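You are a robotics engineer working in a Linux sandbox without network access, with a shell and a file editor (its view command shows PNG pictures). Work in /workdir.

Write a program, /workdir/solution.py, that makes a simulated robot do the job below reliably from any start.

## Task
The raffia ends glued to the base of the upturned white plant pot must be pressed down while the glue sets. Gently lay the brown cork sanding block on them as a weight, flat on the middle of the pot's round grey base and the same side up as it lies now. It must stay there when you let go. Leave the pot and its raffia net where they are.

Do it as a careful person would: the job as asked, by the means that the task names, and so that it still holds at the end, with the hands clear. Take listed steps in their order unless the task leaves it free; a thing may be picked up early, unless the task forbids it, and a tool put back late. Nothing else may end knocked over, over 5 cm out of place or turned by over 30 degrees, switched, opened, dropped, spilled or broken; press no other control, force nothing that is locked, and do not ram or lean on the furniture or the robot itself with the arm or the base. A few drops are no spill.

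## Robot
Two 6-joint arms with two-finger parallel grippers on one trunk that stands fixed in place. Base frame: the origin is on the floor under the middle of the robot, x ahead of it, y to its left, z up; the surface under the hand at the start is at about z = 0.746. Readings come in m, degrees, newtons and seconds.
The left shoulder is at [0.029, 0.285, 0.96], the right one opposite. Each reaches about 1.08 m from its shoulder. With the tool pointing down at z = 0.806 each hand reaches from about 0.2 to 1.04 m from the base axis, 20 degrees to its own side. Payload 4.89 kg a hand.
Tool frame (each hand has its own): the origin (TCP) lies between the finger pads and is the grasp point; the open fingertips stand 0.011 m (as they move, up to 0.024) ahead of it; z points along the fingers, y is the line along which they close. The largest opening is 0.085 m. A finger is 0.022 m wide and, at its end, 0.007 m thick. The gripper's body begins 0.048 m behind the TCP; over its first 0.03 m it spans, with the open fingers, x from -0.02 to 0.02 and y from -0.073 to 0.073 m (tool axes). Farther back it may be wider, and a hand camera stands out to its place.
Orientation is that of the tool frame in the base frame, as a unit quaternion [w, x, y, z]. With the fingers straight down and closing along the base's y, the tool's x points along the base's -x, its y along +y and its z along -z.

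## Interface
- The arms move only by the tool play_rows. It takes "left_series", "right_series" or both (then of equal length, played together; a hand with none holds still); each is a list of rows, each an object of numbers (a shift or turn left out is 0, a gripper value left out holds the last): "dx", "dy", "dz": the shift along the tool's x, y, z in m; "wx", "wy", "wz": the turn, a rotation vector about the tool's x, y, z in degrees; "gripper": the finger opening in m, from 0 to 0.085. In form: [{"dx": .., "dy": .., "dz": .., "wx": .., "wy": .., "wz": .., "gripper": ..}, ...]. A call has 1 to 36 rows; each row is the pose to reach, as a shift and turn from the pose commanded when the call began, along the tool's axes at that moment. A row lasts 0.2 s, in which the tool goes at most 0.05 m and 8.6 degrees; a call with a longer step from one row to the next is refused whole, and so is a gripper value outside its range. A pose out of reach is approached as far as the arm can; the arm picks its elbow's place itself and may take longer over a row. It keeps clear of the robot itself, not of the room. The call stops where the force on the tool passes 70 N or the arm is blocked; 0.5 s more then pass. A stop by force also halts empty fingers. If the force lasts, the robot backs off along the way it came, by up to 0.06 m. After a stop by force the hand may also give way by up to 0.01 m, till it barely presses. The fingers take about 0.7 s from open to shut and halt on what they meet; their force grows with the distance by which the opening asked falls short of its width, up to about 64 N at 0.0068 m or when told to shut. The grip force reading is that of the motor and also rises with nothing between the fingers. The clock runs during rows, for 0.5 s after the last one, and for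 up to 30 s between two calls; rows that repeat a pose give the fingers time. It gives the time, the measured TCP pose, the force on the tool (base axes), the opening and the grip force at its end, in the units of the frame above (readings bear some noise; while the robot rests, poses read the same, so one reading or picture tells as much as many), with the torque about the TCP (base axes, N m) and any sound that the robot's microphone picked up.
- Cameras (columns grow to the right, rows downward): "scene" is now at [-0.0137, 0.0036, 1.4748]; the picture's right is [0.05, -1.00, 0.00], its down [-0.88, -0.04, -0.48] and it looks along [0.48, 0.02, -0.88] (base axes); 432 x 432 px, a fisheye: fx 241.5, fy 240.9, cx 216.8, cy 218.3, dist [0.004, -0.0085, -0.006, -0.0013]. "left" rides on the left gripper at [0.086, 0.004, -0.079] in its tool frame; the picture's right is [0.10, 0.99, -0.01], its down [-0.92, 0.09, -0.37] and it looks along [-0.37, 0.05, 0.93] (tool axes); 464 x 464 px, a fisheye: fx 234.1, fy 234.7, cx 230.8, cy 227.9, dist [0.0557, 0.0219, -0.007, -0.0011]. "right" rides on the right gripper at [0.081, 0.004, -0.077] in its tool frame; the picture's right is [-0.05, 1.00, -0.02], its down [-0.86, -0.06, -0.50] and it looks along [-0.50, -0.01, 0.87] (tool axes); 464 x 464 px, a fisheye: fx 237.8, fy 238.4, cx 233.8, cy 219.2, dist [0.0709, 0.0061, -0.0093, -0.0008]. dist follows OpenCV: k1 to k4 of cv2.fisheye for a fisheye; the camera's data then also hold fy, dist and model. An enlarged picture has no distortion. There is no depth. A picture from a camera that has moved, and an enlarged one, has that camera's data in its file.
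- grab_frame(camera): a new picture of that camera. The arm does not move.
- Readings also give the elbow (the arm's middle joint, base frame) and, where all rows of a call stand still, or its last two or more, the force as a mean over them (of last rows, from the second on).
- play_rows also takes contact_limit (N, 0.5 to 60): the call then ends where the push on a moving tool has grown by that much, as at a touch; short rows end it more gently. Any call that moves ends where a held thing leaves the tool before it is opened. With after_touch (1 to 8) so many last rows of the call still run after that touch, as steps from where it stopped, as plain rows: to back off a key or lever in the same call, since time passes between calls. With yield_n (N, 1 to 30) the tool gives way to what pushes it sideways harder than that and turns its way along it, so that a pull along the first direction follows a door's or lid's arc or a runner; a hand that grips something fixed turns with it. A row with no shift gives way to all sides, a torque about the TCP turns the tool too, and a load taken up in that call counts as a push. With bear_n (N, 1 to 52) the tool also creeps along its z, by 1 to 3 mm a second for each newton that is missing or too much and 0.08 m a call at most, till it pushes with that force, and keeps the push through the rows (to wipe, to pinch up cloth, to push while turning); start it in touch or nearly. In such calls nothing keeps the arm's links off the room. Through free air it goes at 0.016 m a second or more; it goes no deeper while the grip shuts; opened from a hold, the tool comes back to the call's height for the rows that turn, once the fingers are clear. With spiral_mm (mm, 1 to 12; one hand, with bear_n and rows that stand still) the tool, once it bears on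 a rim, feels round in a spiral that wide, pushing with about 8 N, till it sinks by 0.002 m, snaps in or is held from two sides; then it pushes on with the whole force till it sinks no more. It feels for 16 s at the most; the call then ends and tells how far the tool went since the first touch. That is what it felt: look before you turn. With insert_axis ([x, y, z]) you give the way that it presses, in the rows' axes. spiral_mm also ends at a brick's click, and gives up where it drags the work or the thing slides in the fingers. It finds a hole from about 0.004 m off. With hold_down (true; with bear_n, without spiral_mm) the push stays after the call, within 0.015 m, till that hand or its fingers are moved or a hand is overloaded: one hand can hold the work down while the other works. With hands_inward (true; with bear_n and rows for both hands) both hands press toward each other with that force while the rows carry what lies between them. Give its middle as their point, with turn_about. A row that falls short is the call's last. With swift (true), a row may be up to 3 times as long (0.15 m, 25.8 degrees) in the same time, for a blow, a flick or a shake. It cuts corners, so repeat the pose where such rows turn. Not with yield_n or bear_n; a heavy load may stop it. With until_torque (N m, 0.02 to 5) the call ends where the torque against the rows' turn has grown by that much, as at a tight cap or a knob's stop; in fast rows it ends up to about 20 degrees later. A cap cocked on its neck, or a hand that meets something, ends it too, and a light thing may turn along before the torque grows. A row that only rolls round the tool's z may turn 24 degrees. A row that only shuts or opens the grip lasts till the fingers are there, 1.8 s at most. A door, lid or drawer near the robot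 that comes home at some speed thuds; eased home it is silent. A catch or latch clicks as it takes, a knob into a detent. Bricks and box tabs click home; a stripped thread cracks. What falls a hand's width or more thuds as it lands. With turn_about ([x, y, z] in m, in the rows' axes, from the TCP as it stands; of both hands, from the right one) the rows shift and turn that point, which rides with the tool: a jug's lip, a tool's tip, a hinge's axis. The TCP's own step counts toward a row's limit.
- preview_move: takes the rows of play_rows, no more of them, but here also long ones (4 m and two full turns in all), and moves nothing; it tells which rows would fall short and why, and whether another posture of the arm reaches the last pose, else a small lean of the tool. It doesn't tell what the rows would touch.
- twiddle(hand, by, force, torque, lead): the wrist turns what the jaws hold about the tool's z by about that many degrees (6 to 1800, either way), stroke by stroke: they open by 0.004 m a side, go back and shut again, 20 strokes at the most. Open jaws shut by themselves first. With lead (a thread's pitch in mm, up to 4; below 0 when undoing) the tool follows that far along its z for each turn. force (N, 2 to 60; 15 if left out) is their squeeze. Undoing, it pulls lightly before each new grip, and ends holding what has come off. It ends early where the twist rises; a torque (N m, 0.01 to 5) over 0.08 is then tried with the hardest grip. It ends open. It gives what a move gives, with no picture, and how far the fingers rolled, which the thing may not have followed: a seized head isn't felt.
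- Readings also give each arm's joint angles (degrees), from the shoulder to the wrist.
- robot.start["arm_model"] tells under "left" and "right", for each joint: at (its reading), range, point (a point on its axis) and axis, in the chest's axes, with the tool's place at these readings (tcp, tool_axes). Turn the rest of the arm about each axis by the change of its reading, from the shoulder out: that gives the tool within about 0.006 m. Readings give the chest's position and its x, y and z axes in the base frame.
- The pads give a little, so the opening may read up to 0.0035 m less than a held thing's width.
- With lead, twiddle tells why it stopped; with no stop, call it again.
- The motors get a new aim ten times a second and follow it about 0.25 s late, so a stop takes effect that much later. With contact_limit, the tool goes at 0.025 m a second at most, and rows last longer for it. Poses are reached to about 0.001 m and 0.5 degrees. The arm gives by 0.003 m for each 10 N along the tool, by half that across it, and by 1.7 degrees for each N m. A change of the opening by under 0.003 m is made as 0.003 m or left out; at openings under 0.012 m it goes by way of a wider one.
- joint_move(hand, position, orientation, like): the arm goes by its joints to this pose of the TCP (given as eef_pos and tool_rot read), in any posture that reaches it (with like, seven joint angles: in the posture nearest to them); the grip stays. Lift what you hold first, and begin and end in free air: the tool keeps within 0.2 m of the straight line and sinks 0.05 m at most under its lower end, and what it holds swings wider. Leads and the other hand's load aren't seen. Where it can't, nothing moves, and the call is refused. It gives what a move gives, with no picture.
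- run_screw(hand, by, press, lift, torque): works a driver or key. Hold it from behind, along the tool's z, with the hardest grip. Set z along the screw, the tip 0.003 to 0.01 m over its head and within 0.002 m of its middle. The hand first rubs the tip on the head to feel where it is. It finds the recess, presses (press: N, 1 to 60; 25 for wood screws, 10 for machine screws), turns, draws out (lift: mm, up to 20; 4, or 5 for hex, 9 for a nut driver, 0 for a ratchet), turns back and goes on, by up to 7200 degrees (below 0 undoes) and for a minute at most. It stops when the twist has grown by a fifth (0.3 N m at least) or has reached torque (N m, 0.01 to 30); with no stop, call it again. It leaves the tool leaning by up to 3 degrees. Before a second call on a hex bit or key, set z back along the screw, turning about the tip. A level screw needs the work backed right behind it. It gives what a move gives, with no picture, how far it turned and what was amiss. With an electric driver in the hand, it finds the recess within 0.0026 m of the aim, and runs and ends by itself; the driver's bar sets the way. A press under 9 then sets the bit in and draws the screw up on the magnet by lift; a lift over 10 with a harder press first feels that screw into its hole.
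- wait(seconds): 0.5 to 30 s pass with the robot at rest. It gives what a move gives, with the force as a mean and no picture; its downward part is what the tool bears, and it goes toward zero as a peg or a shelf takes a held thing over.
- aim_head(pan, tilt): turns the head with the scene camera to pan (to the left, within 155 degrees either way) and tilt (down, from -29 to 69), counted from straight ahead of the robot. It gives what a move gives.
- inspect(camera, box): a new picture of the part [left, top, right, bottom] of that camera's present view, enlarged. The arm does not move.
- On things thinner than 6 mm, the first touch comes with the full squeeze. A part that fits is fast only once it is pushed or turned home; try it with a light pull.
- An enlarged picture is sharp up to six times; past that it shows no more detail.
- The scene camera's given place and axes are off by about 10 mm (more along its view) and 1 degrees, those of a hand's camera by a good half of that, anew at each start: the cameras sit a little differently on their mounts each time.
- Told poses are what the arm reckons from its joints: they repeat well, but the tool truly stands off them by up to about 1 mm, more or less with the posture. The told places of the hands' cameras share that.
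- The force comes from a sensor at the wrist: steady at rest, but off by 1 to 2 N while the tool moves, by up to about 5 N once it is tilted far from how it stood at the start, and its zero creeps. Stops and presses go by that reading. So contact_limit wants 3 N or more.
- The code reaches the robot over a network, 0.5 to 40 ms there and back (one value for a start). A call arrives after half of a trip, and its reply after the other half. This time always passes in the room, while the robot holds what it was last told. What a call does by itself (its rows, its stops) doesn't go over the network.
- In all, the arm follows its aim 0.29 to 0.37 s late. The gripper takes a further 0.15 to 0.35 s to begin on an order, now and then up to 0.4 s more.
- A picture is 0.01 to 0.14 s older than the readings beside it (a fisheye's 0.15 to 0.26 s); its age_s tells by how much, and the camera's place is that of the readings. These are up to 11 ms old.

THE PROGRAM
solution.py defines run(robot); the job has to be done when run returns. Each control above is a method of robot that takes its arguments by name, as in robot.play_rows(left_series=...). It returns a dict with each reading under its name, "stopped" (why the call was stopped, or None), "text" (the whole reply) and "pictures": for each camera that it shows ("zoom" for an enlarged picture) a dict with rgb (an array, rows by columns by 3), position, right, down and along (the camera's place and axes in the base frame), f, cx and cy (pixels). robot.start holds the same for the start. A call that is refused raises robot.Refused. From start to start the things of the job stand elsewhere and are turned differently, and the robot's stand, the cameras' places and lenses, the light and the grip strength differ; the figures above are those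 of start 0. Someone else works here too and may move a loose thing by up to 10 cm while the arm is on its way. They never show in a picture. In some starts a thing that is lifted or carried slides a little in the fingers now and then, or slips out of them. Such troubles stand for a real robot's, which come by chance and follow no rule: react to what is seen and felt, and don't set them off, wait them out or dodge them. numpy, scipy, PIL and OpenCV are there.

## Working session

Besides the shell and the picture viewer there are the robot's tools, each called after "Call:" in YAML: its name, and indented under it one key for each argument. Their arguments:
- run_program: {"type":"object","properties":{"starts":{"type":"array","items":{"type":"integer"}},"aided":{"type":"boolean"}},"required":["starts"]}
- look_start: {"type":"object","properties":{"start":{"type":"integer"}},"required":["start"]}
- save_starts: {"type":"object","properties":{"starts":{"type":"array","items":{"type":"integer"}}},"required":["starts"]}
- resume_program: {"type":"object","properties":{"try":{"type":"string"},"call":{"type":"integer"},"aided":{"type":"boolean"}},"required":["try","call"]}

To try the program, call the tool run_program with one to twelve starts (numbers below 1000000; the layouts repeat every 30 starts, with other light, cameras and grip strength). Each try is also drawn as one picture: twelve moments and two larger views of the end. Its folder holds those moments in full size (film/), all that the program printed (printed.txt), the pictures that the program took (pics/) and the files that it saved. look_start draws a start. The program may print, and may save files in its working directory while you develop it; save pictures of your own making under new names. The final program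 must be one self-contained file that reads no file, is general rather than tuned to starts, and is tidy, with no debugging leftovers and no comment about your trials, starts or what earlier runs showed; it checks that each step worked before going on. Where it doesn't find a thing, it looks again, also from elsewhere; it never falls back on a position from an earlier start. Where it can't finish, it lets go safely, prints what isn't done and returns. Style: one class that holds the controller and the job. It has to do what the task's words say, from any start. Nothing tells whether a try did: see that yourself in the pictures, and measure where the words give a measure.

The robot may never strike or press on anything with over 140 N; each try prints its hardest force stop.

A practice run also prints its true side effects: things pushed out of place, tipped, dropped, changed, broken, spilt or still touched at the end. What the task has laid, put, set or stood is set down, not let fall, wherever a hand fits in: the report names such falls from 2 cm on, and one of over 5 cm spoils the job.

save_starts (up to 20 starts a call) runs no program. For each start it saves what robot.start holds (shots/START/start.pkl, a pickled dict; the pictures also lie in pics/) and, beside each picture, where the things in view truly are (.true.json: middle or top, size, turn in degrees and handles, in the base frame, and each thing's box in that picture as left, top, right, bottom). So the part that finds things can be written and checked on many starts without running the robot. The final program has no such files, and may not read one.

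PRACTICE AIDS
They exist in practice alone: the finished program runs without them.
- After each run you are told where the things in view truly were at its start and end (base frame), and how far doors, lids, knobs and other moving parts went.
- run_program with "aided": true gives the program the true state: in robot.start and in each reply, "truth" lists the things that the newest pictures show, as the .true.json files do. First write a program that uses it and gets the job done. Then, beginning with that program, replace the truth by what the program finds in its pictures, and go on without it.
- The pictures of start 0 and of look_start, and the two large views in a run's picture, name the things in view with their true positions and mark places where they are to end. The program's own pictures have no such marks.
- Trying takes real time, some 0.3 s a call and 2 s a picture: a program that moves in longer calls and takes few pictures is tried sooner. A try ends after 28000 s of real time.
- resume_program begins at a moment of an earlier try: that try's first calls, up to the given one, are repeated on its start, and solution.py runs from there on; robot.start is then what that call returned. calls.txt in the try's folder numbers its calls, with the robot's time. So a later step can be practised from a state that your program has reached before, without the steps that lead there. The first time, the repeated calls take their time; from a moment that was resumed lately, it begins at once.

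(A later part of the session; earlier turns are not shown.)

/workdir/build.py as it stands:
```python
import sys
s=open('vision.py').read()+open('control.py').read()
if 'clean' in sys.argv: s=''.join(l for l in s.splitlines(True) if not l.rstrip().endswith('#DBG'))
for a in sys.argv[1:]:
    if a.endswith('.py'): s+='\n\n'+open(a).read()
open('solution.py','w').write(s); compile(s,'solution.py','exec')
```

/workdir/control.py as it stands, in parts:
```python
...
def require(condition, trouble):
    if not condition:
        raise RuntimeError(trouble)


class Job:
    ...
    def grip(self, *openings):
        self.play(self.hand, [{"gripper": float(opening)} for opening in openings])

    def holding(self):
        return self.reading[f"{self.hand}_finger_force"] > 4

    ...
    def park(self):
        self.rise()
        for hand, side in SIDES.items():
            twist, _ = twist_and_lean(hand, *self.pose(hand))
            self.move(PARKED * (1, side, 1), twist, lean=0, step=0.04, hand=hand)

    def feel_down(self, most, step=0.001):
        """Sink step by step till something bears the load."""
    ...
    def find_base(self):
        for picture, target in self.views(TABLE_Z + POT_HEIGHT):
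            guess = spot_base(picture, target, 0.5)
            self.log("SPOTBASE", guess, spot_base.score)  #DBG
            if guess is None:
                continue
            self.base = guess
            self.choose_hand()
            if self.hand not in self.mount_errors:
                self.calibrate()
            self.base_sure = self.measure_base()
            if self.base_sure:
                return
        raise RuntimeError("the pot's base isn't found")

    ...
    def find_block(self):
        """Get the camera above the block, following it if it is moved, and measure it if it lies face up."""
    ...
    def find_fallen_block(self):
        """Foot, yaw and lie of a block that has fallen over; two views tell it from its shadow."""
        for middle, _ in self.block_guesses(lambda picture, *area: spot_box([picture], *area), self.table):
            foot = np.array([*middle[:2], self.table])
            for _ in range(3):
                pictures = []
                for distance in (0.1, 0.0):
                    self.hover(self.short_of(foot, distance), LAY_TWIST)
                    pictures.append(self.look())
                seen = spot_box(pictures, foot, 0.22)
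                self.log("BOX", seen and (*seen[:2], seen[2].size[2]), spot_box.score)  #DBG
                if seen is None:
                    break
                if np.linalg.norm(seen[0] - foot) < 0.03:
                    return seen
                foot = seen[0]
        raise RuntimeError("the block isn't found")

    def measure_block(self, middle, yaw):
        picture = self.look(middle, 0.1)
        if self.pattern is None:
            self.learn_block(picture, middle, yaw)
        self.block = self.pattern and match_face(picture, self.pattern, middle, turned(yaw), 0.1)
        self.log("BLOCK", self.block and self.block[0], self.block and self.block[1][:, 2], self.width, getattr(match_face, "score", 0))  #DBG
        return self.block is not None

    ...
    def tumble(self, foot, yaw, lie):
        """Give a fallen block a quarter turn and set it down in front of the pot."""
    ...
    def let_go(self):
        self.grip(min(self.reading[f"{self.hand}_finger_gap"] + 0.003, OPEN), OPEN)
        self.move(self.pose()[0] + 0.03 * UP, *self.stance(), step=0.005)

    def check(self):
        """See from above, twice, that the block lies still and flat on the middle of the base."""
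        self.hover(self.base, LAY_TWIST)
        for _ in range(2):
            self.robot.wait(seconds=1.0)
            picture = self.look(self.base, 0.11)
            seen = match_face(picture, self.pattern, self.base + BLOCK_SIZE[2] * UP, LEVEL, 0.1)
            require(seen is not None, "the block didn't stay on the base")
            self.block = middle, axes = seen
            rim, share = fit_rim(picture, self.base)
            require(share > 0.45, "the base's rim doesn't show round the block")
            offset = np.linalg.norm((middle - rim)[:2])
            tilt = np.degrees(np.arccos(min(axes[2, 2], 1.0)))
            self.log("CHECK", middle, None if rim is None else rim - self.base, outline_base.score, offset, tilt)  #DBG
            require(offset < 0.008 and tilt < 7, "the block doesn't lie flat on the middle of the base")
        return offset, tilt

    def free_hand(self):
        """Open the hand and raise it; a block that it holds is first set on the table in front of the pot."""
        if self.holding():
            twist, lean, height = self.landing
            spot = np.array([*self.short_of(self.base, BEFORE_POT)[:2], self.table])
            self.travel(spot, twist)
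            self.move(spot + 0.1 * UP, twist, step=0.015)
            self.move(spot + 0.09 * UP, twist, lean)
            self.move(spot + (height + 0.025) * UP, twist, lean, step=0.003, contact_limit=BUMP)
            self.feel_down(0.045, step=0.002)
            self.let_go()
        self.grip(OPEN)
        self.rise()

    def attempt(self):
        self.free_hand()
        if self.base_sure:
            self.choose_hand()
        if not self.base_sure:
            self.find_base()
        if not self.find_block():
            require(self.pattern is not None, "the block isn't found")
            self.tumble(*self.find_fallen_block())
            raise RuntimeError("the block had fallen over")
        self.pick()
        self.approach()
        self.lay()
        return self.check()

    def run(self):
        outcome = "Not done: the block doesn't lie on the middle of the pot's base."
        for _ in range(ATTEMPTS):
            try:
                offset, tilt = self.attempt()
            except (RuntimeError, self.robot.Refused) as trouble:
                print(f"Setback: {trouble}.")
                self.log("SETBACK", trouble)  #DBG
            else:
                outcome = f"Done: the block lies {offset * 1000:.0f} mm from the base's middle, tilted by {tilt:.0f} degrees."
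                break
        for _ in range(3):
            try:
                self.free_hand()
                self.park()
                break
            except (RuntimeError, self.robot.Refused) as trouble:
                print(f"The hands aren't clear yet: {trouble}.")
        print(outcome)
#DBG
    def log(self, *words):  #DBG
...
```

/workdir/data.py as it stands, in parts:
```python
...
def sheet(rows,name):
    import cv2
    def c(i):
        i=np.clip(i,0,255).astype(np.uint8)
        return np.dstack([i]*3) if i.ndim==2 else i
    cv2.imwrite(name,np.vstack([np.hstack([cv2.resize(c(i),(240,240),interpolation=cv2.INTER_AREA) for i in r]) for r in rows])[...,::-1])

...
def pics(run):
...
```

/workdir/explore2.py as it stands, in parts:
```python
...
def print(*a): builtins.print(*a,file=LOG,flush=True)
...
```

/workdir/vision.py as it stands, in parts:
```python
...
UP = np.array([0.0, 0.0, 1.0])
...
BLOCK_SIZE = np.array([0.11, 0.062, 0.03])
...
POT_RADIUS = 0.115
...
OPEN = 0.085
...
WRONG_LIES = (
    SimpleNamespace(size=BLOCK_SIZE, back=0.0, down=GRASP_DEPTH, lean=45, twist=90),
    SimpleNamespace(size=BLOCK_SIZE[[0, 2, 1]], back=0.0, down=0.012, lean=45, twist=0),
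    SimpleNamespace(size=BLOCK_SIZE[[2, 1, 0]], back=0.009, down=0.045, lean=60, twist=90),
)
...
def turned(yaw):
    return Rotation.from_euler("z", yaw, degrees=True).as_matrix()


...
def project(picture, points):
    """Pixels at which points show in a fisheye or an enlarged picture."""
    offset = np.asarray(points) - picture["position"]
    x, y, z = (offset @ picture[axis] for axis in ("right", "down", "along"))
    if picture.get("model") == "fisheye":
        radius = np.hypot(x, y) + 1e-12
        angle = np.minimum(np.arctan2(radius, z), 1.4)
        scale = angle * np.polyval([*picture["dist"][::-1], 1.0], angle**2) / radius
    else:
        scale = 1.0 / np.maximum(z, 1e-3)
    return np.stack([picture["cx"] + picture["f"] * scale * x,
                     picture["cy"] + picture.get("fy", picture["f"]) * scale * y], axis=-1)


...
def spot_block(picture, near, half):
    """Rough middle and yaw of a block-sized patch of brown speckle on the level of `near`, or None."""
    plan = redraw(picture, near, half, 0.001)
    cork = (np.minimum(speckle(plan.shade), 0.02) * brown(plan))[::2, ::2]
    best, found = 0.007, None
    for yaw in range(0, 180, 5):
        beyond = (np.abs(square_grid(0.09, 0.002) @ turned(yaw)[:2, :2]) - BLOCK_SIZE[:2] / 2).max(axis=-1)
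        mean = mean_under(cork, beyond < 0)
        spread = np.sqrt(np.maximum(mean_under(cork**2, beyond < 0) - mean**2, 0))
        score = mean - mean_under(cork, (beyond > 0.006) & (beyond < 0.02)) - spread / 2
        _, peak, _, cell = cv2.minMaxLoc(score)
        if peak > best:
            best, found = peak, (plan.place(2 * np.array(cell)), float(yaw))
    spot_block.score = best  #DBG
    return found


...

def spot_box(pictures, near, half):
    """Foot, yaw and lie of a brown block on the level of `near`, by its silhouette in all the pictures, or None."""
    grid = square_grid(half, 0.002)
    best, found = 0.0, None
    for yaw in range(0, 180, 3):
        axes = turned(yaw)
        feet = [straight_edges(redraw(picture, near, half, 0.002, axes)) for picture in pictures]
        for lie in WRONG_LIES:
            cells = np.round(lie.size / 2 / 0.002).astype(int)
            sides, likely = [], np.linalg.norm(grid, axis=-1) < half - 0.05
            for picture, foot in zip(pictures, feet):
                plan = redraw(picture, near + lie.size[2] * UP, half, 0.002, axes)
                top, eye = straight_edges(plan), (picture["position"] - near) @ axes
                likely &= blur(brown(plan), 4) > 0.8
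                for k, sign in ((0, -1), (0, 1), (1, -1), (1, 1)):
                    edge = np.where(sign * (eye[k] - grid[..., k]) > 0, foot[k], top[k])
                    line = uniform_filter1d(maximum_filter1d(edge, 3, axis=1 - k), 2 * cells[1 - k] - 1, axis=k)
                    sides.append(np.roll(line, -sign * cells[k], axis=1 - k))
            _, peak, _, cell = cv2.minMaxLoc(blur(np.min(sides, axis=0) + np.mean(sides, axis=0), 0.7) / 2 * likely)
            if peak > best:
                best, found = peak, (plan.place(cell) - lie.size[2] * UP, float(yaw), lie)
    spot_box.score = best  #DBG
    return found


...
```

```bash
cd /workdir && cat runs/014_start*/printed.txt | cut -c1-200 | head -50; cat > t13.py <<'E'
from vision import *; from data import *
import re,time
np.set_printoptions(precision=3,suppress=True,linewidth=200)
def recs():
    for s in(15,43,31,10):
        f=open(f'runs/014_start{s}/box.pkl','rb')
        while True:
            try: yield (s,)+pickle.load(f)
            except EOFError: break
def draw(p,foot,yaw,size,near):
    im=p['rgb'].copy(); S=3; im=cv2.resize(im,None,fx=S,fy=S,interpolation=cv2.INTER_CUBIC)
    c=np.array([(x,y,z) for z in(0,1) for x,y in((-.5,-.5),(.5,-.5),(.5,.5),(-.5,.5))])*size
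    px=np.int32((project(p,foot+c@turned(yaw).T)+.5)*S)
    cv2.polylines(im,[px[:4]],True,(0,0,255)); cv2.polylines(im,[px[4:]],True,(0,255,0))
    m=np.clip(np.int32(project(p,near)*S),240,len(im)-240); return im[m[1]-240:m[1]+240,m[0]-240:m[0]+240]
if __name__=='__main__':
  rows=[]
  for s,tag,yaw,foot,P in recs():
    t=time.time(); r=spot_box([P[0],P[2]],foot,.22); a=spot_box.score; dt=time.time()-t
    q=spot_box([P[4]],np.array([.68,0,foot[2]]),.4); dt2=time.time()-t-dt
    print(s,tag,round(yaw%180),foot,'|',r[0]-foot,r[1],r[2].size[2],round(a,2),round(dt,1),'| scene',q[0]-foot,q[1],q[2].size[2],round(spot_box.score,2),round(dt2,1))
    rows+=[draw(P[0],r[0],r[1],r[2].size,foot),draw(P[2],r[0],r[1],r[2].size,foot)]
  sheet([rows[i:i+6] for i in range(0,24,6)],'m.png')
E
python t13.py
```

```text
C [0.592 0.169 0.738] [[0.591, 0.166, 0.796], -103.0, 90]
stopped in row 5 (left hand): the held thing left the tool; the commanded pose is now the measured one
C [0.613 0.125 0.749] []
A [0.613 0.122 0.749] []
C [0.621 0.11  0.749] []
B [0.613 0.123 0.749] []
C [0.628 0.108 0.749] []
C [0.68  0.151 0.744] []
the fingers didn't close on the block
C [0.625 0.093 0.753] []
A [0.624 0.092 0.753] []
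C [0.632 0.078 0.753] []
B [0.624 0.092 0.753] []
C [0.639 0.076 0.753] []
15 C 74 [0.613 0.125 0.749] | [ 0.002 -0.001  0.   ] 72.0 0.11 0.59 7.7 | scene [0.024 0.016 0.   ] 69.0 0.11 0.66 13.1
15 A 74 [0.613 0.122 0.749] | [ 0.003 -0.003  0.   ] 78.0 0.03 0.65 7.1 | scene [0.025 0.02  0.   ] 72.0 0.03 0.62 14.0
15 C 163 [0.621 0.11  0.749] | [0. 0. 0.] 171.0 0.11 0.59 7.9 | scene [0.023 0.018 0.   ] 165.0 0.11 0.78 14.9
15 B 74 [0.613 0.123 0.749] | [ 0.002 -0.001  0.   ] 66.0 0.062 0.51 7.9 | scene [0.023 0.017 0.   ] 75.0 0.062 0.74 13.1
15 C 163 [0.628 0.108 0.749] | [ 0.002 -0.001  0.   ] 75.0 0.11 0.51 7.3 | scene [0.024 0.018 0.   ] 66.0 0.11 0.68 13.4
43 C 72 [0.625 0.093 0.753] | [-0.001 -0.002  0.   ] 69.0 0.11 0.63 7.2 | scene [ 0.005 -0.003  0.   ] 66.0 0.11 0.69 14.9
43 A 72 [0.624 0.092 0.753] | [ 0.    -0.004  0.   ] 69.0 0.03 0.76 7.7 | scene [ 0.004 -0.006  0.   ] 75.0 0.03 0.83 14.8
43 C 161 [0.632 0.078 0.753] | [-0.002  0.001  0.   ] 162.0 0.11 0.67 7.2 | scene [ 0.    -0.001  0.   ] 165.0 0.11 0.82 13.8
43 B 72 [0.624 0.092 0.753] | [-0.001 -0.002  0.   ] 72.0 0.062 0.7 7.6 | scene [ 0.    -0.005  0.   ] 78.0 0.062 0.81 14.5
43 C 161 [0.639 0.076 0.753] | [0. 0. 0.] 69.0 0.11 0.66 7.1 | scene [ 0.004 -0.001  0.   ] 66.0 0.11 0.69 15.0
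31 C 78 [0.68  0.151 0.744] | [0.013 0.052 0.   ] 78.0 0.03 0.75 7.1 | scene [0.005 0.044 0.   ] 78.0 0.03 0.71 14.0
10 C 78 [0.592 0.169 0.738] | [-0.002 -0.002  0.   ] 78.0 0.11 0.7 7.1 | scene [-0.006 -0.018  0.   ] 75.0 0.11 0.72 13.8
```

View /workdir/m.png

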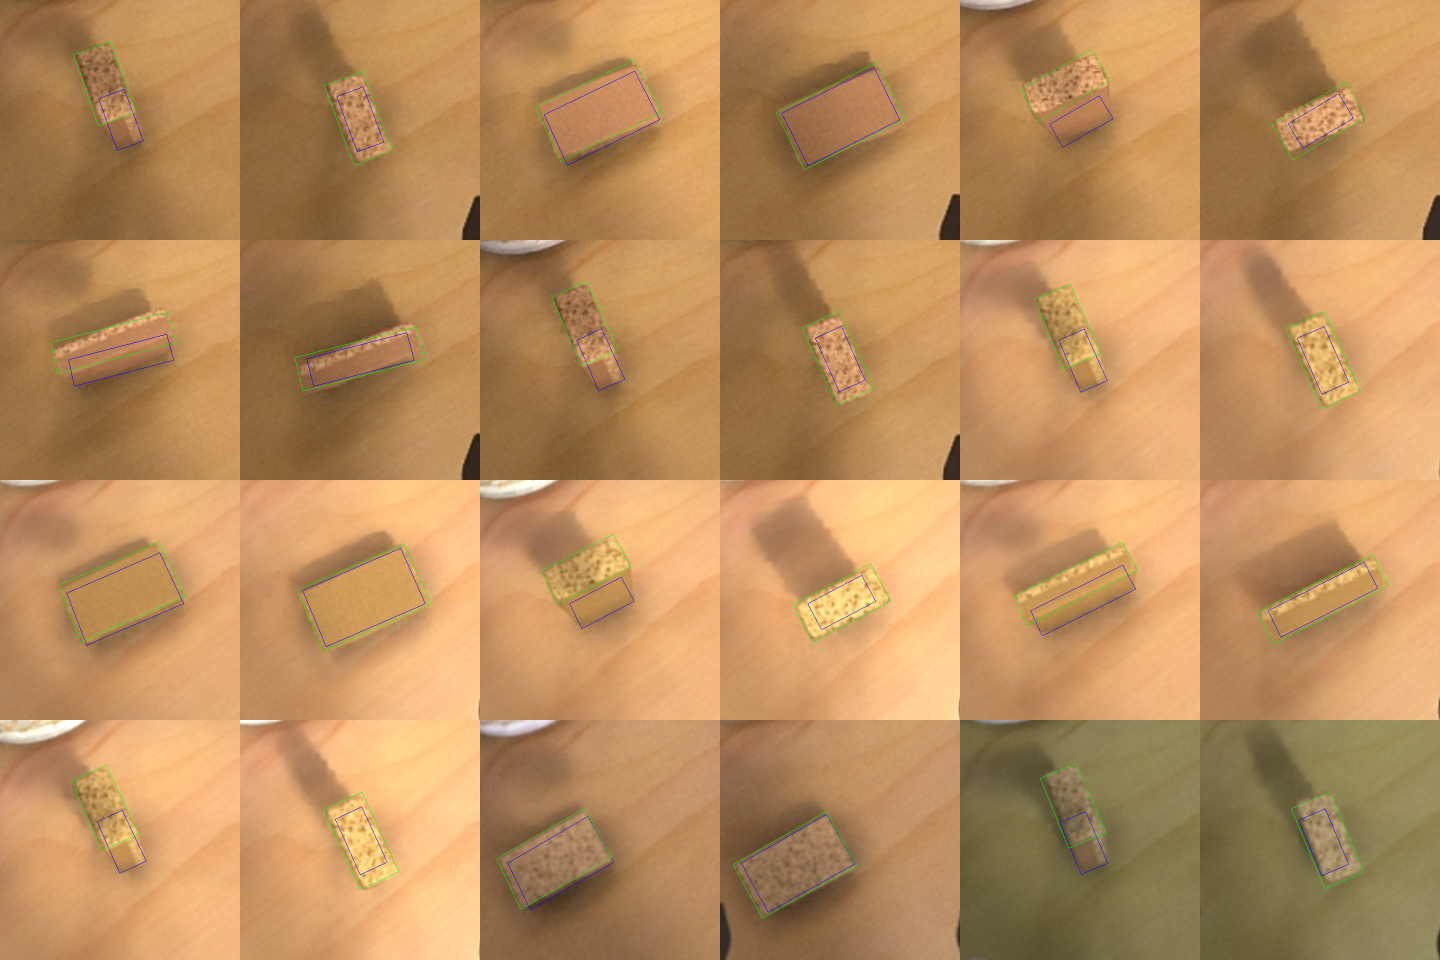

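```bash
cd /workdir && nproc && cat > t14.py <<'E'
import os; os.environ['OMP_NUM_THREADS']='1'; os.environ['OPENBLAS_NUM_THREADS']='1'
import vision,inspect,glob,re
from vision import *; from data import *
from multiprocessing import Pool
from t13 import draw
cv2.setNumThreads(1)
np.set_printoptions(precision=3,suppress=True,linewidth=200)
src=inspect.getsource(spot_box).replace('def spot_box(pictures, near, half)','def spot2(pictures, near, half, avoid)').replace('spot_box.score','spot2.score').replace("            for picture, foot in zip","            likely &= np.linalg.norm(grid-((avoid-near)@axes)[:2],axis=-1)>0.1\n            for picture, foot in zip")
src=re.sub(r'best, found = [\d.]+','best, found = 0.0',src)
exec(src)
def one(run):
    L=list(pics(run)); blk=next(b for *_,b in L if b is not None)[0]; z=blk[2]-.03
    sc=[p for fn,p,*_ in L if fn=='views'][0]; mb=[p for fn,p,*_ in L if fn=='measure_base'][:2]
    near=np.array([.68,0,z]); r=spot2([sc],near,.4,near+9); a=spot2.score; q=spot2([sc],near,.4,blk); b=spot2.score
    n2=np.array([*mb[0]['position'][:2],z]); w=spot2(mb,n2,.22,blk); c=spot2.score
    print(run,'scene',round(a,2),np.linalg.norm((r[0]-blk)[:2]).round(3),r[2].size[2],'false',round(b,2),'hand false',round(c,2),flush=True)
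    return [draw(sc,q[0],q[1],q[2].size,q[0]),draw(mb[1],w[0],w[1],w[2].size,w[0]) if w else mb[1]['rgb']]
runs=sorted(glob.glob('runs/01[01]_start[34]?'))[:16]
with Pool(os.cpu_count()) as P: R=sum(P.map(one,runs),[])
sheet([R[i:i+8] for i in range(0,len(R)//8*8,8)],'m.png')
E
timeout 570 python t14.py
```

```text
2
runs/010_start32 scene 0.78 0.004 0.03 false 0.57 hand false 0.41
runs/010_start30 scene 0.76 0.006 0.03 false 0.74 hand false 0.5
runs/010_start31 scene 0.7 0.002 0.03 false 0.56 hand false 0.41
runs/010_start33 scene 0.8 0.012 0.03 false 0.71 hand false 0.4
runs/011_start36 scene 0.85 0.005 0.03 false 0.69 hand false 0.38
runs/010_start34 scene 0.82 0.013 0.03 false 0.7 hand false 0.46
runs/011_start37 scene 0.77 0.012 0.03 false 0.74 hand false 0.45
runs/010_start35 scene 0.87 0.022 0.03 false 0.51 hand false 0.43
runs/011_start38 scene 0.71 0.003 0.03 false 0.59 hand false 0.53
runs/011_start40 scene 0.87 0.026 0.11 false 0.71 hand false 0.39
runs/011_start39 scene 0.8 0.006 0.03 false 0.72 hand false 0.38
runs/011_start41 scene 0.84 0.003 0.03 false 0.65 hand false 0.49
runs/011_start42 scene 0.86 0.005 0.03 false 0.61 hand false 0.47
runs/011_start44 scene 0.87 0.004 0.03 false 0.56 hand false 0.5
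runs/011_start45 scene 0.82 0.003 0.03 false 0.67 hand false 0.43
runs/011_start43 scene 0.9 0.007 0.03 false 0.6 hand false 0.44
```

View /workdir/m.png

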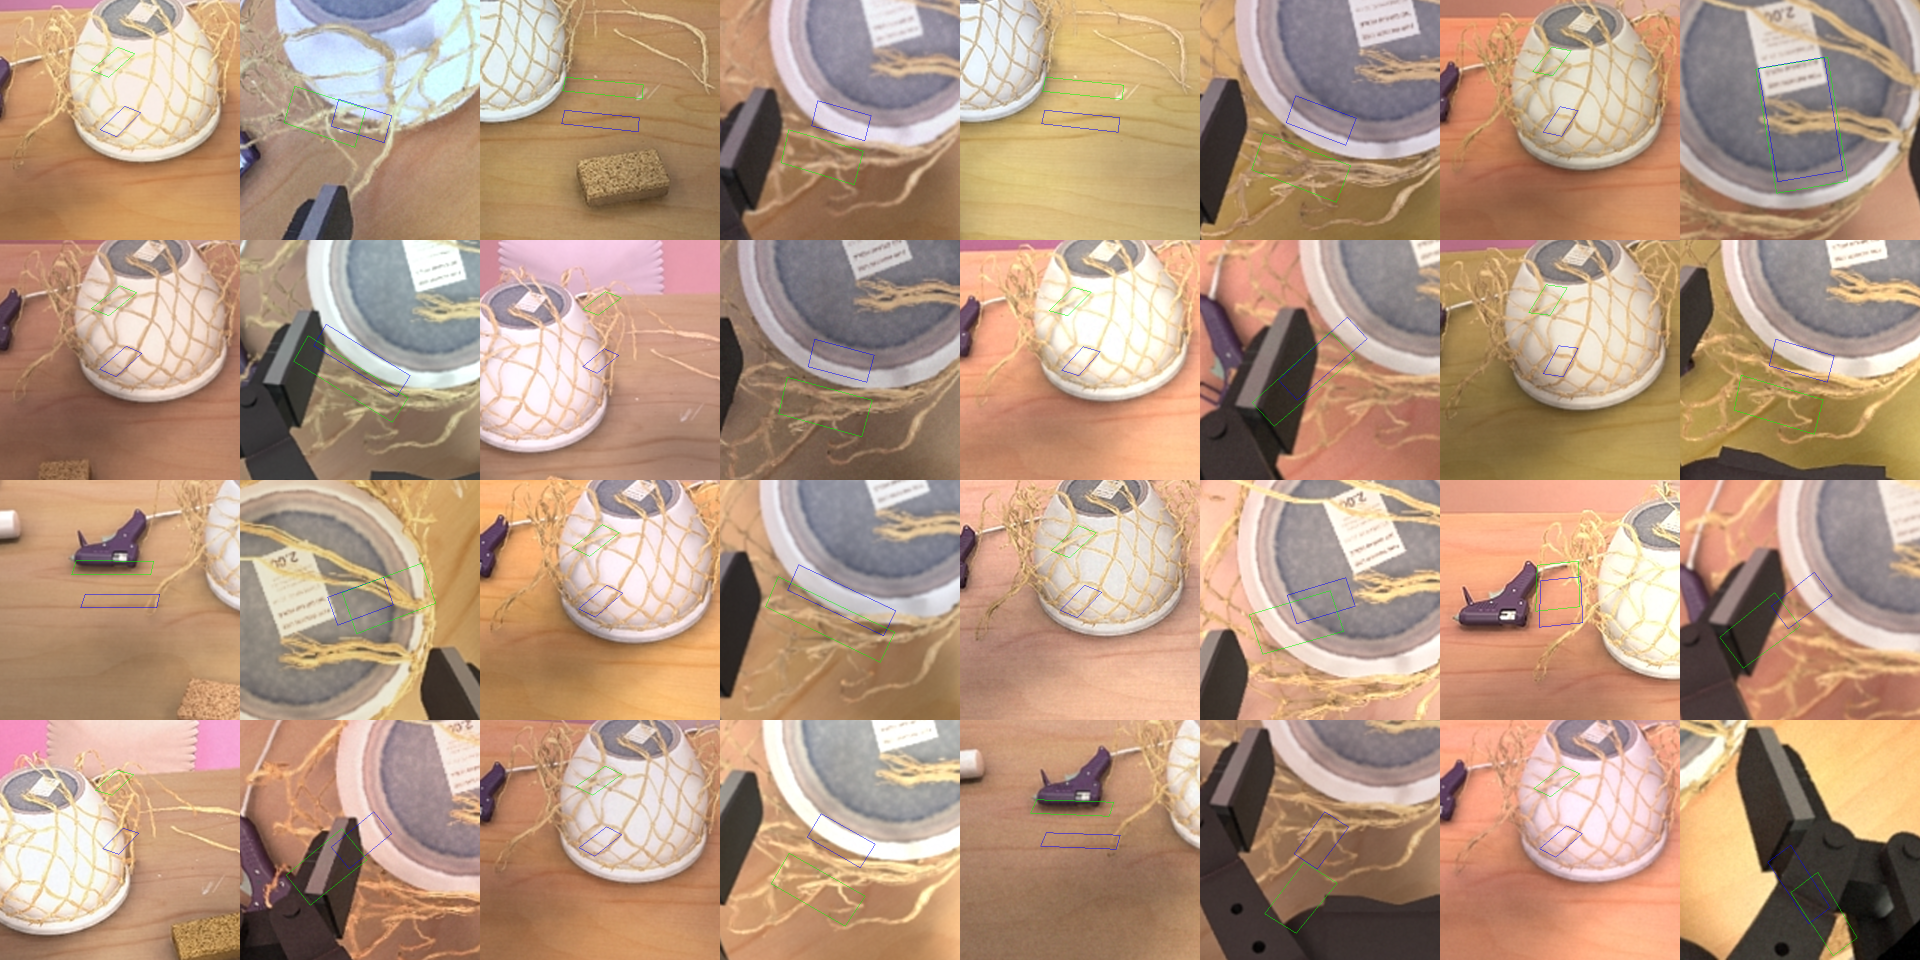

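```bash
cd /workdir && python - <<'E'
s=open('vision.py').read()
s=s.replace('''def spot_box(pictures, near, half):
    """Foot, yaw and lie of a brown block on the level of `near`, by its silhouette in all the pictures, or None."""''','''def spot_box(pictures, near, half, pot):
    """Foot, yaw and lie of a brown block on the level of `near`, by its silhouette in all the pictures, or None."""''')
s=s.replace('''        for lie in WRONG_LIES:
            cells = np.round(lie.size / 2 / 0.002).astype(int)
            sides, likely = [], np.linalg.norm(grid, axis=-1) < half - 0.05
''','''        clear_of_pot = np.linalg.norm(grid - ((pot - near) @ axes)[:2], axis=-1) > POT_RADIUS + 0.01
        for lie in WRONG_LIES:
            cells = np.round(lie.size / 2 / 0.002).astype(int)
            sides, likely = [], clear_of_pot & (np.linalg.norm(grid, axis=-1) < half - 0.05)
''')
open('vision.py','w').write(s)
s=open('t14.py').read()
s=s.replace("'def spot_box(pictures, near, half)','def spot2(pictures, near, half, avoid)'","'def spot_box(pictures, near, half, pot)','def spot2(pictures, near, half, pot, avoid)'")
s=s.replace("z=blk[2]-.03","z=blk[2]-.03; pot=L[-1][3]").replace("r=spot2([sc],near,.4,near+9); a=spot2.score;","").replace(".4,blk)",".4,pot,blk)").replace(".22,blk)",".22,pot,blk)").replace("round(a,2),np.linalg.norm((r[0]-blk)[:2]).round(3),r[2].size[2],","")
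open('t14.py','w').write(s)
E
timeout 570 python t14.py
```

```text
runs/010_start32 scene false 0.57 hand false 0.38
runs/010_start30 scene false 0.58 hand false 0.49
runs/010_start33 scene false 0.56 hand false 0.36
runs/010_start31 scene false 0.56 hand false 0.39
runs/010_start34 scene false 0.64 hand false 0.46
runs/011_start36 scene false 0.59 hand false 0.38
runs/011_start37 scene false 0.59 hand false 0.45
runs/010_start35 scene false 0.51 hand false 0.39
runs/011_start38 scene false 0.59 hand false 0.4
runs/011_start40 scene false 0.58 hand false 0.39
runs/011_start39 scene false 0.61 hand false 0.37
runs/011_start41 scene false 0.65 hand false 0.49
runs/011_start42 scene false 0.57 hand false 0.47
runs/011_start44 scene false 0.56 hand false 0.5
runs/011_start43 scene false 0.59 hand false 0.44
runs/011_start45 scene false 0.53 hand false 0.43
```

View /workdir/m.png

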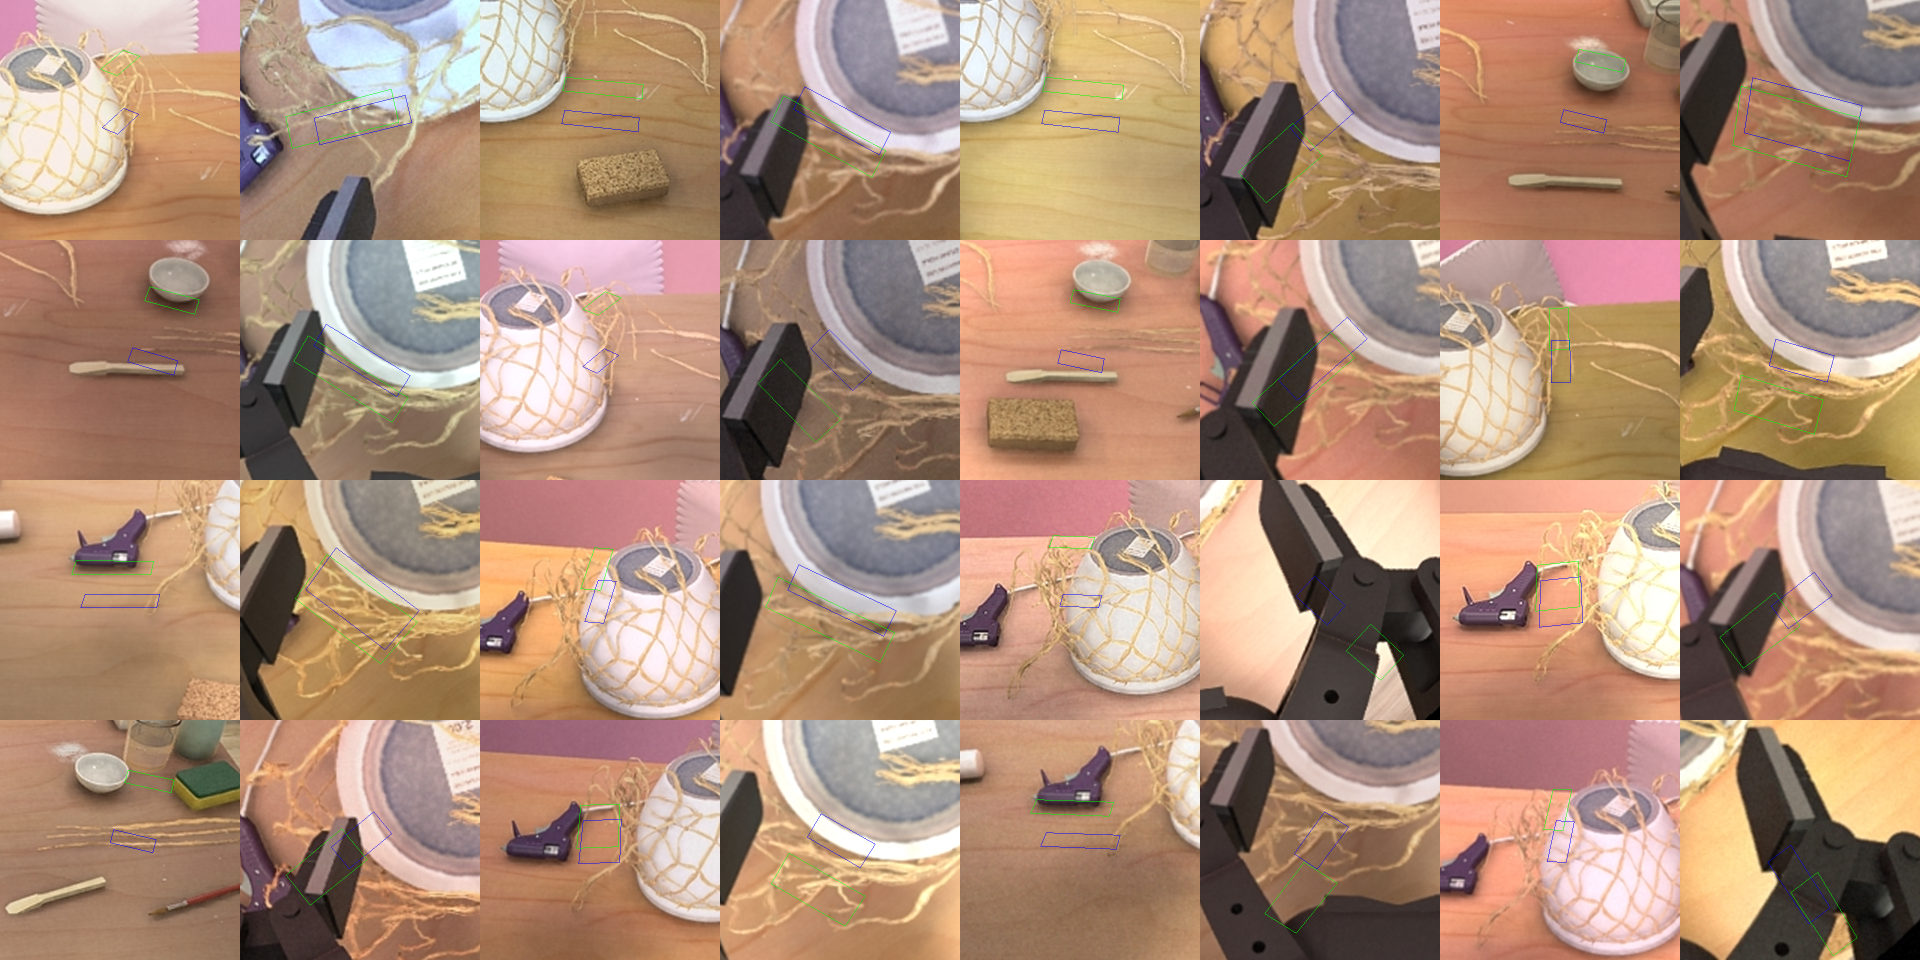

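```bash
cd /workdir && python - <<'E'
s=open('vision.py').read()
s=s.replace("best, found = 0.0, None","best, found = 0.45, None")
open('vision.py','w').write(s)
s=open('control.py').read()
def rep(a,b):
    global s
    assert s.count(a)==1,a
    s=s.replace(a,b)
rep("lambda picture, *area: spot_box([picture], *area), self.table)","lambda picture, *area: spot_box([picture], *area, self.base), self.table)")
rep("spot_box(pictures, foot, 0.22)","spot_box(pictures, foot, 0.22, self.base)")
rep('''            self.feel_down(0.045, step=0.002)
            self.let_go()
        self.grip(OPEN)
''','''            self.set_down(0.045)
        self.grip(OPEN)
''')
rep('''    def check(self):''','''    def set_down(self, most=0.3):
        if self.holding():
            self.feel_down(most, step=0.002)
            self.let_go()

    def check(self):''')
rep('''        if not self.find_block():
            require(self.pattern is not None, "the block isn't found")
            self.tumble(*self.find_fallen_block())
            raise RuntimeError("the block had fallen over")
''','''        if not self.find_block():
            require(self.pattern is not None, "the block isn't found")
            foot, yaw, lie = self.find_fallen_block()
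            if not self.measure_block(foot + BLOCK_SIZE[2] * UP, yaw):
                self.tumble(foot, yaw, lie)
                raise RuntimeError("the block had fallen over")
''')
rep('''                outcome = f"Done: the block lies {offset * 1000:.0f} mm from the base's middle, tilted by {tilt:.0f} degrees."
                break
        for _ in range(3):
            try:
                self.free_hand()
                self.park()
                break
            except (RuntimeError, self.robot.Refused) as trouble:
                print(f"The hands aren't clear yet: {trouble}.")
        print(outcome)
''','''                outcome = f"Done: the block lies {offset * 1000:.0f} mm off the middle, tilted by {tilt:.0f} degrees."
                break
        self.withdraw()
        print(outcome)
''')
rep('''    def run(self):''','''    def withdraw(self):
        """End with the hands empty and clear; a block that can't be brought back is set down where it is."""
        for step in (self.free_hand, self.set_down, self.free_hand, self.park):
            try:
                step()
            except (RuntimeError, self.robot.Refused) as trouble:
                print(f"Setback while withdrawing: {trouble}.")

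    def run(self):''')
open('control.py','w').write(s)
E
python build.py h1.py
```

```text
(no output)
```

Call:
run_program:
  starts: [0,3,8,7,31,32]
  aided: true

```text
start 0: the program ran to its end; ended at 460 s after 327 calls; force stops 0; side effects: none; picture: runs/015_start0/film.png
truly, at the start (base frame, m): sanding block middle [0.509, -0.119, 0.761], turned -178.0 degrees; white plant pot base top [0.884, 0.115, 0.917], turned -87.0 degrees; wooden pressing stick middle [0.686, -0.281, 0.751], turned 30.0 degrees; raffia tail middle [0.806, 0.116, 0.864]; raffia tail middle [0.801, 0.154, 0.853]; raffia tail middle [0.785, 0.194, 0.837]; raffia tail middle [0.808, 0.118, 0.861]; raffia tail middle [0.829, 0.186, 0.866]; raffia tail middle [0.823, 0.1, 0.868]; raffia tail middle [0.813, 0.204, 0.846]; art brush middle [0.666, -0.533, 0.751], turned 81.0 degrees; spare raffia strand middle [0.79, -0.446, 0.747]; raffia tail middle [0.864, 0.094, 0.877]
truly, at the end (base frame, m): sanding block middle [0.885, 0.114, 0.936], turned 138.0 degrees; white plant pot base top [0.884, 0.115, 0.917], turned -87.0 degrees; glue stick middle [0.676, 0.646, 0.753], turned 3.0 degrees
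('drop', 0.16)
Setback: stopped in row 4 (left hand): the held thing left the tool; the commanded pose is now the measured one.
TRUTH []
Setback: test drop.
Setback: the block had fallen over.
Setback: stopped in row 11 (left hand): the held thing left the tool; the commanded pose is now the measured one.
Done: the block lies 2 mm off the middle, tilted by 2 degrees.

start 3: the program ran to its end; ended at 186 s after 147 calls; force stops 0; side effects: none; picture: runs/015_start3/film.png
truly, at the start (base frame, m): sanding block middle [0.518, 0.184, 0.775], turned 25.0 degrees; white plant pot base top [0.893, 0.127, 0.931], turned -91.0 degrees; raffia tail middle [0.834, 0.058, 0.865]; raffia tail middle [0.831, 0.117, 0.882]; raffia tail middle [0.815, 0.134, 0.877]; raffia tail middle [0.854, 0.065, 0.875]; raffia tail middle [0.817, 0.135, 0.875]; raffia tail middle [0.86, 0.025, 0.851]; raffia tail middle [0.871, 0.107, 0.891]; raffia tail middle [0.812, 0.172, 0.866]; wooden pressing stick middle [0.693, -0.284, 0.765], turned 85.0 degrees; raffia tail middle [0.914, 0.075, 0.886]; raffia tail middle [0.8, 0.213, 0.851]; raffia tail middle [0.842, 0.202, 0.88]; raffia tail middle [0.827, 0.221, 0.86]; raffia tail middle [0.922, 0.025, 0.854]
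truly, at the end (base frame, m): sanding block middle [0.894, 0.126, 0.949], turned -40.0 degrees; white plant pot base top [0.893, 0.127, 0.931], turned -91.0 degrees; art brush middle [0.654, -0.523, 0.765], turned 81.0 degrees
truly, parts that move: glue stick stub slides from -67 (shut) to 37 (open) mm: -0 at the start, -0 to -0 on the way, -0 at the end
('drop', 0.065)
TRUTH []
Setback: test drop.
Done: the block lies 2 mm off the middle, tilted by 2 degrees.

start 8: the program ran to its end; ended at 1591 s after 915 calls; force stops 0; side effects: none; picture: runs/015_start8/film.png
truly, at the start (base frame, m): sanding block middle [0.633, 0.097, 0.771], turned -101.0 degrees; white plant pot base top [0.928, 0.037, 0.927], turned -91.0 degrees; raffia tail middle [0.835, 0.124, 0.847]; wooden pressing stick middle [0.716, -0.36, 0.761], turned 91.0 degrees; raffia tail middle [0.847, 0.083, 0.862]; raffia tail middle [0.869, -0.032, 0.861]; raffia tail middle [0.863, 0.131, 0.856]; raffia tail middle [0.878, 0.113, 0.875]; raffia tail middle [0.865, 0.027, 0.878]; raffia tail middle [0.85, 0.045, 0.873]; raffia tail middle [0.889, -0.024, 0.871]
truly, at the end (base frame, m): sanding block middle [0.946, 0.036, 0.946], turned 135.0 degrees; white plant pot base top [0.946, 0.032, 0.927], turned -90.0 degrees
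('drop', 0.14)
TRUTH []
Setback: test drop.
Setback: stopped in row 12 (left hand): the force on the tool changed by as much as was asked; the commanded pose now lies on the row's line, as far along as the tool got.
Setback: stopped in row 13 (left hand): the force on the tool changed by as much as was asked; the commanded pose now lies on the row's line, as far along as the tool got.
Setback: stopped in row 13 (left hand): the force on the tool changed by as much as was asked; the commanded pose now lies on the row's line, as far along as the tool got.
Setback: stopped in row 15 (left hand): the force on the tool changed by as much as was asked; the commanded pose now lies on the row's line, as far along as the tool got.
Setback: stopped in row 16 (left hand): the force on the tool changed by as much as was asked; the commanded pose now lies on the row's line, as far along as the tool got.
Setback: stopped in row 18 (left hand): the force on the tool changed by as much as was asked; the commanded pose now lies on the row's line, as far along as the tool got.
Setback: stopped in row 19 (left hand): the force on the tool changed by as much as was asked; the commanded pose now lies on the row's line, as far along as the tool got.
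Setback: stopped in row 19 (left hand): the force on the tool changed by as much as was asked; the commanded pose now lies on the row's line, as far along as the tool got.
Setback: the block had fallen over.
Setback: the block had fallen over.
Done: the block lies 3 mm off the middle, tilted by 2 degrees.

start 7: the program ran to its end; ended at 635 s after 448 calls; force stops 0; side effects: none; picture: runs/015_start7/film.png
truly, at the start (base frame, m): sanding block middle [0.635, -0.09, 0.769], turned -21.0 degrees; white plant pot base top [0.84, 0.2, 0.925], turned -84.0 degrees; wooden pressing stick middle [0.707, -0.266, 0.76], turned 95.0 degrees; raffia tail middle [0.763, 0.198, 0.872]; raffia tail middle [0.755, 0.235, 0.861]; raffia tail middle [0.738, 0.274, 0.845]; raffia tail middle [0.765, 0.2, 0.869]; raffia tail middle [0.781, 0.269, 0.874]; raffia tail middle [0.78, 0.183, 0.876]; raffia tail middle [0.764, 0.286, 0.854]; spare raffia strand middle [0.778, -0.365, 0.755]; art brush middle [0.719, -0.435, 0.759], turned 119.0 degrees; raffia tail middle [0.821, 0.178, 0.885]; spare raffia strand middle [0.8, -0.382, 0.755]; raffia tail middle [0.791, 0.125, 0.859]; raffia tail middle [0.793, 0.303, 0.838]
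truly, at the end (base frame, m): sanding block middle [0.84, 0.201, 0.944], turned -37.0 degrees; white plant pot base top [0.84, 0.2, 0.925], turned -84.0 degrees; glue stick middle [0.621, 0.727, 0.761], turned 6.0 degrees; glue stick tray middle [0.631, 0.726, 0.761], turned -84.0 degrees; glue stick middle [0.64, 0.725, 0.761], turned 6.0 degrees
('drop', 0.2)
Setback: stopped in row 20 (left hand): the held thing left the tool; the commanded pose is now the measured one.
Setback: stopped in row 20 (left hand): the held thing left the tool; the commanded pose is now the measured one.
TRUTH []
Setback: test drop.
Setback: stopped in row 16 (left hand): the held thing left the tool; the commanded pose is now the measured one.
Setback: the block has slid in the fingers.
Setback: stopped in row 14 (left hand): the held thing left the tool; the commanded pose is now the measured one.
Setback: stopped in row 9 (left hand): the held thing left the tool; the commanded pose is now the measured one.
Setback: stopped in row 5 (left hand): the held thing left the tool; the commanded pose is now the measured one.
Setback: stopped in row 6 (left hand): the held thing left the tool; the commanded pose is now the measured one.
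Setback: stopped in row 18 (left hand): the held thing left the tool; the commanded pose is now the measured one.
Setback: stopped in row 10 (left hand): the held thing left the tool; the commanded pose is now the measured one.
Setback: the block has slid in the fingers.
Done: the block lies 1 mm off the middle, tilted by 1 degrees.

start 31: the program ran to its end; ended at 1616 s after 866 calls; force stops 0; side effects: sanding block tipped; picture: runs/015_start31/film.png
truly, at the start (base frame, m): sanding block middle [0.718, -0.102, 0.761], turned -78.0 degrees; white plant pot base top [0.95, 0.077, 0.917], turned -93.0 degrees
truly, at the end (base frame, m): sanding block middle [0.695, 0.027, 0.777], turned -110.0 degrees; white plant pot base top [0.95, 0.077, 0.917], turned -93.0 degrees
('drop', 0.12)
Setback: stopped in row 10 (left hand): the held thing left the tool; the commanded pose is now the measured one.
Setback: stopped in row 15 (left hand): the force on the tool changed by as much as was asked; the commanded pose now lies on the row's line, as far along as the tool got.
Setback: stopped in row 14 (left hand): the force on the tool changed by as much as was asked; the commanded pose now lies on the row's line, as far along as the tool got.
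Setback: stopped in row 15 (left hand): the force on the tool changed by as much as was asked; the commanded pose now lies on the row's line, as far along as the tool got.
Setback: stopped in row 15 (left hand): the force on the tool changed by as much as was asked; the commanded pose now lies on the row's line, as far along as the tool got.
Setback: stopped in row 15 (left hand): the force on the tool changed by as much as was asked; the commanded pose now lies on the row's line, as far along as the tool got.
Setback: stopped in row 15 (left hand): the force on the tool changed by as much as was asked; the commanded pose now lies on the row's line, as far along as the tool got.
Setback: stopped in row 14 (left hand): the force on the tool changed by as much as was asked; the commanded pose now lies on the row's line, as far along as the tool got.
Setback: stopped in row 15 (left hand): the force on the tool changed by as much as was asked; the commanded pose now lies on the row's line, as far along as the tool got.
Setback: stopped in row 15 (left hand): the force on the tool changed by as much as was asked; the commanded pose now lies on the row's line, as far along as the tool got.
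Setback: stopped in row 15 (left hand): the force on the tool changed by as much as was asked; the commanded pose now lies on the row's line, as far along as the tool got.
Setback: stopped in row 22 (left hand): the force on the tool changed by as much as was asked; the commanded pose now lies on the row's line, as far along as the tool got.
Setback: stopped in row 22 (left hand): the force on the tool changed by as much as was asked; the commanded pose now lies on the row's line, as far along as the tool got.
Setback: stopped in row 15 (left hand): the force on the tool changed by as much as was asked; the commanded pose now lies on the row's line, as far along as the tool got.
Not done: the block doesn't lie on the middle of the pot's base.

start 32: the program ran to its end; ended at 509 s after 357 calls; force stops 0; side effects: none; picture: runs/015_start32/film.png
truly, at the start (base frame, m): sanding block middle [0.597, 0.141, 0.771], turned 69.0 degrees; white plant pot base top [0.924, 0.057, 0.926], turned -95.0 degrees; raffia tail middle [0.861, -0.008, 0.861]; raffia tail middle [0.848, 0.069, 0.873]; raffia tail middle [0.862, 0.051, 0.878]; raffia tail middle [0.85, 0.071, 0.871]; raffia tail middle [0.881, -0.002, 0.87]; raffia tail middle [0.884, -0.042, 0.847]; wooden pressing stick middle [0.695, -0.326, 0.761], turned 113.0 degrees; raffia tail middle [0.901, 0.039, 0.886]; raffia tail middle [0.847, 0.108, 0.862]; raffia tail middle [0.838, 0.149, 0.847]; raffia tail middle [0.941, 0.004, 0.882]
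truly, at the end (base frame, m): sanding block middle [0.924, 0.057, 0.946], turned 135.0 degrees; white plant pot base top [0.924, 0.057, 0.926], turned -95.0 degrees; art brush middle [0.682, -0.578, 0.76], turned 97.0 degrees
('drop', 0.09)
TRUTH {'centre': [0.745, 0.212, 0.787], 'yaw': -97.0, 'tilt': 90}
Setback: test drop.
Setback: the block had fallen over.
Setback: the block had fallen over.
Done: the block lies 0 mm off the middle, tilted by 1 degrees.
```

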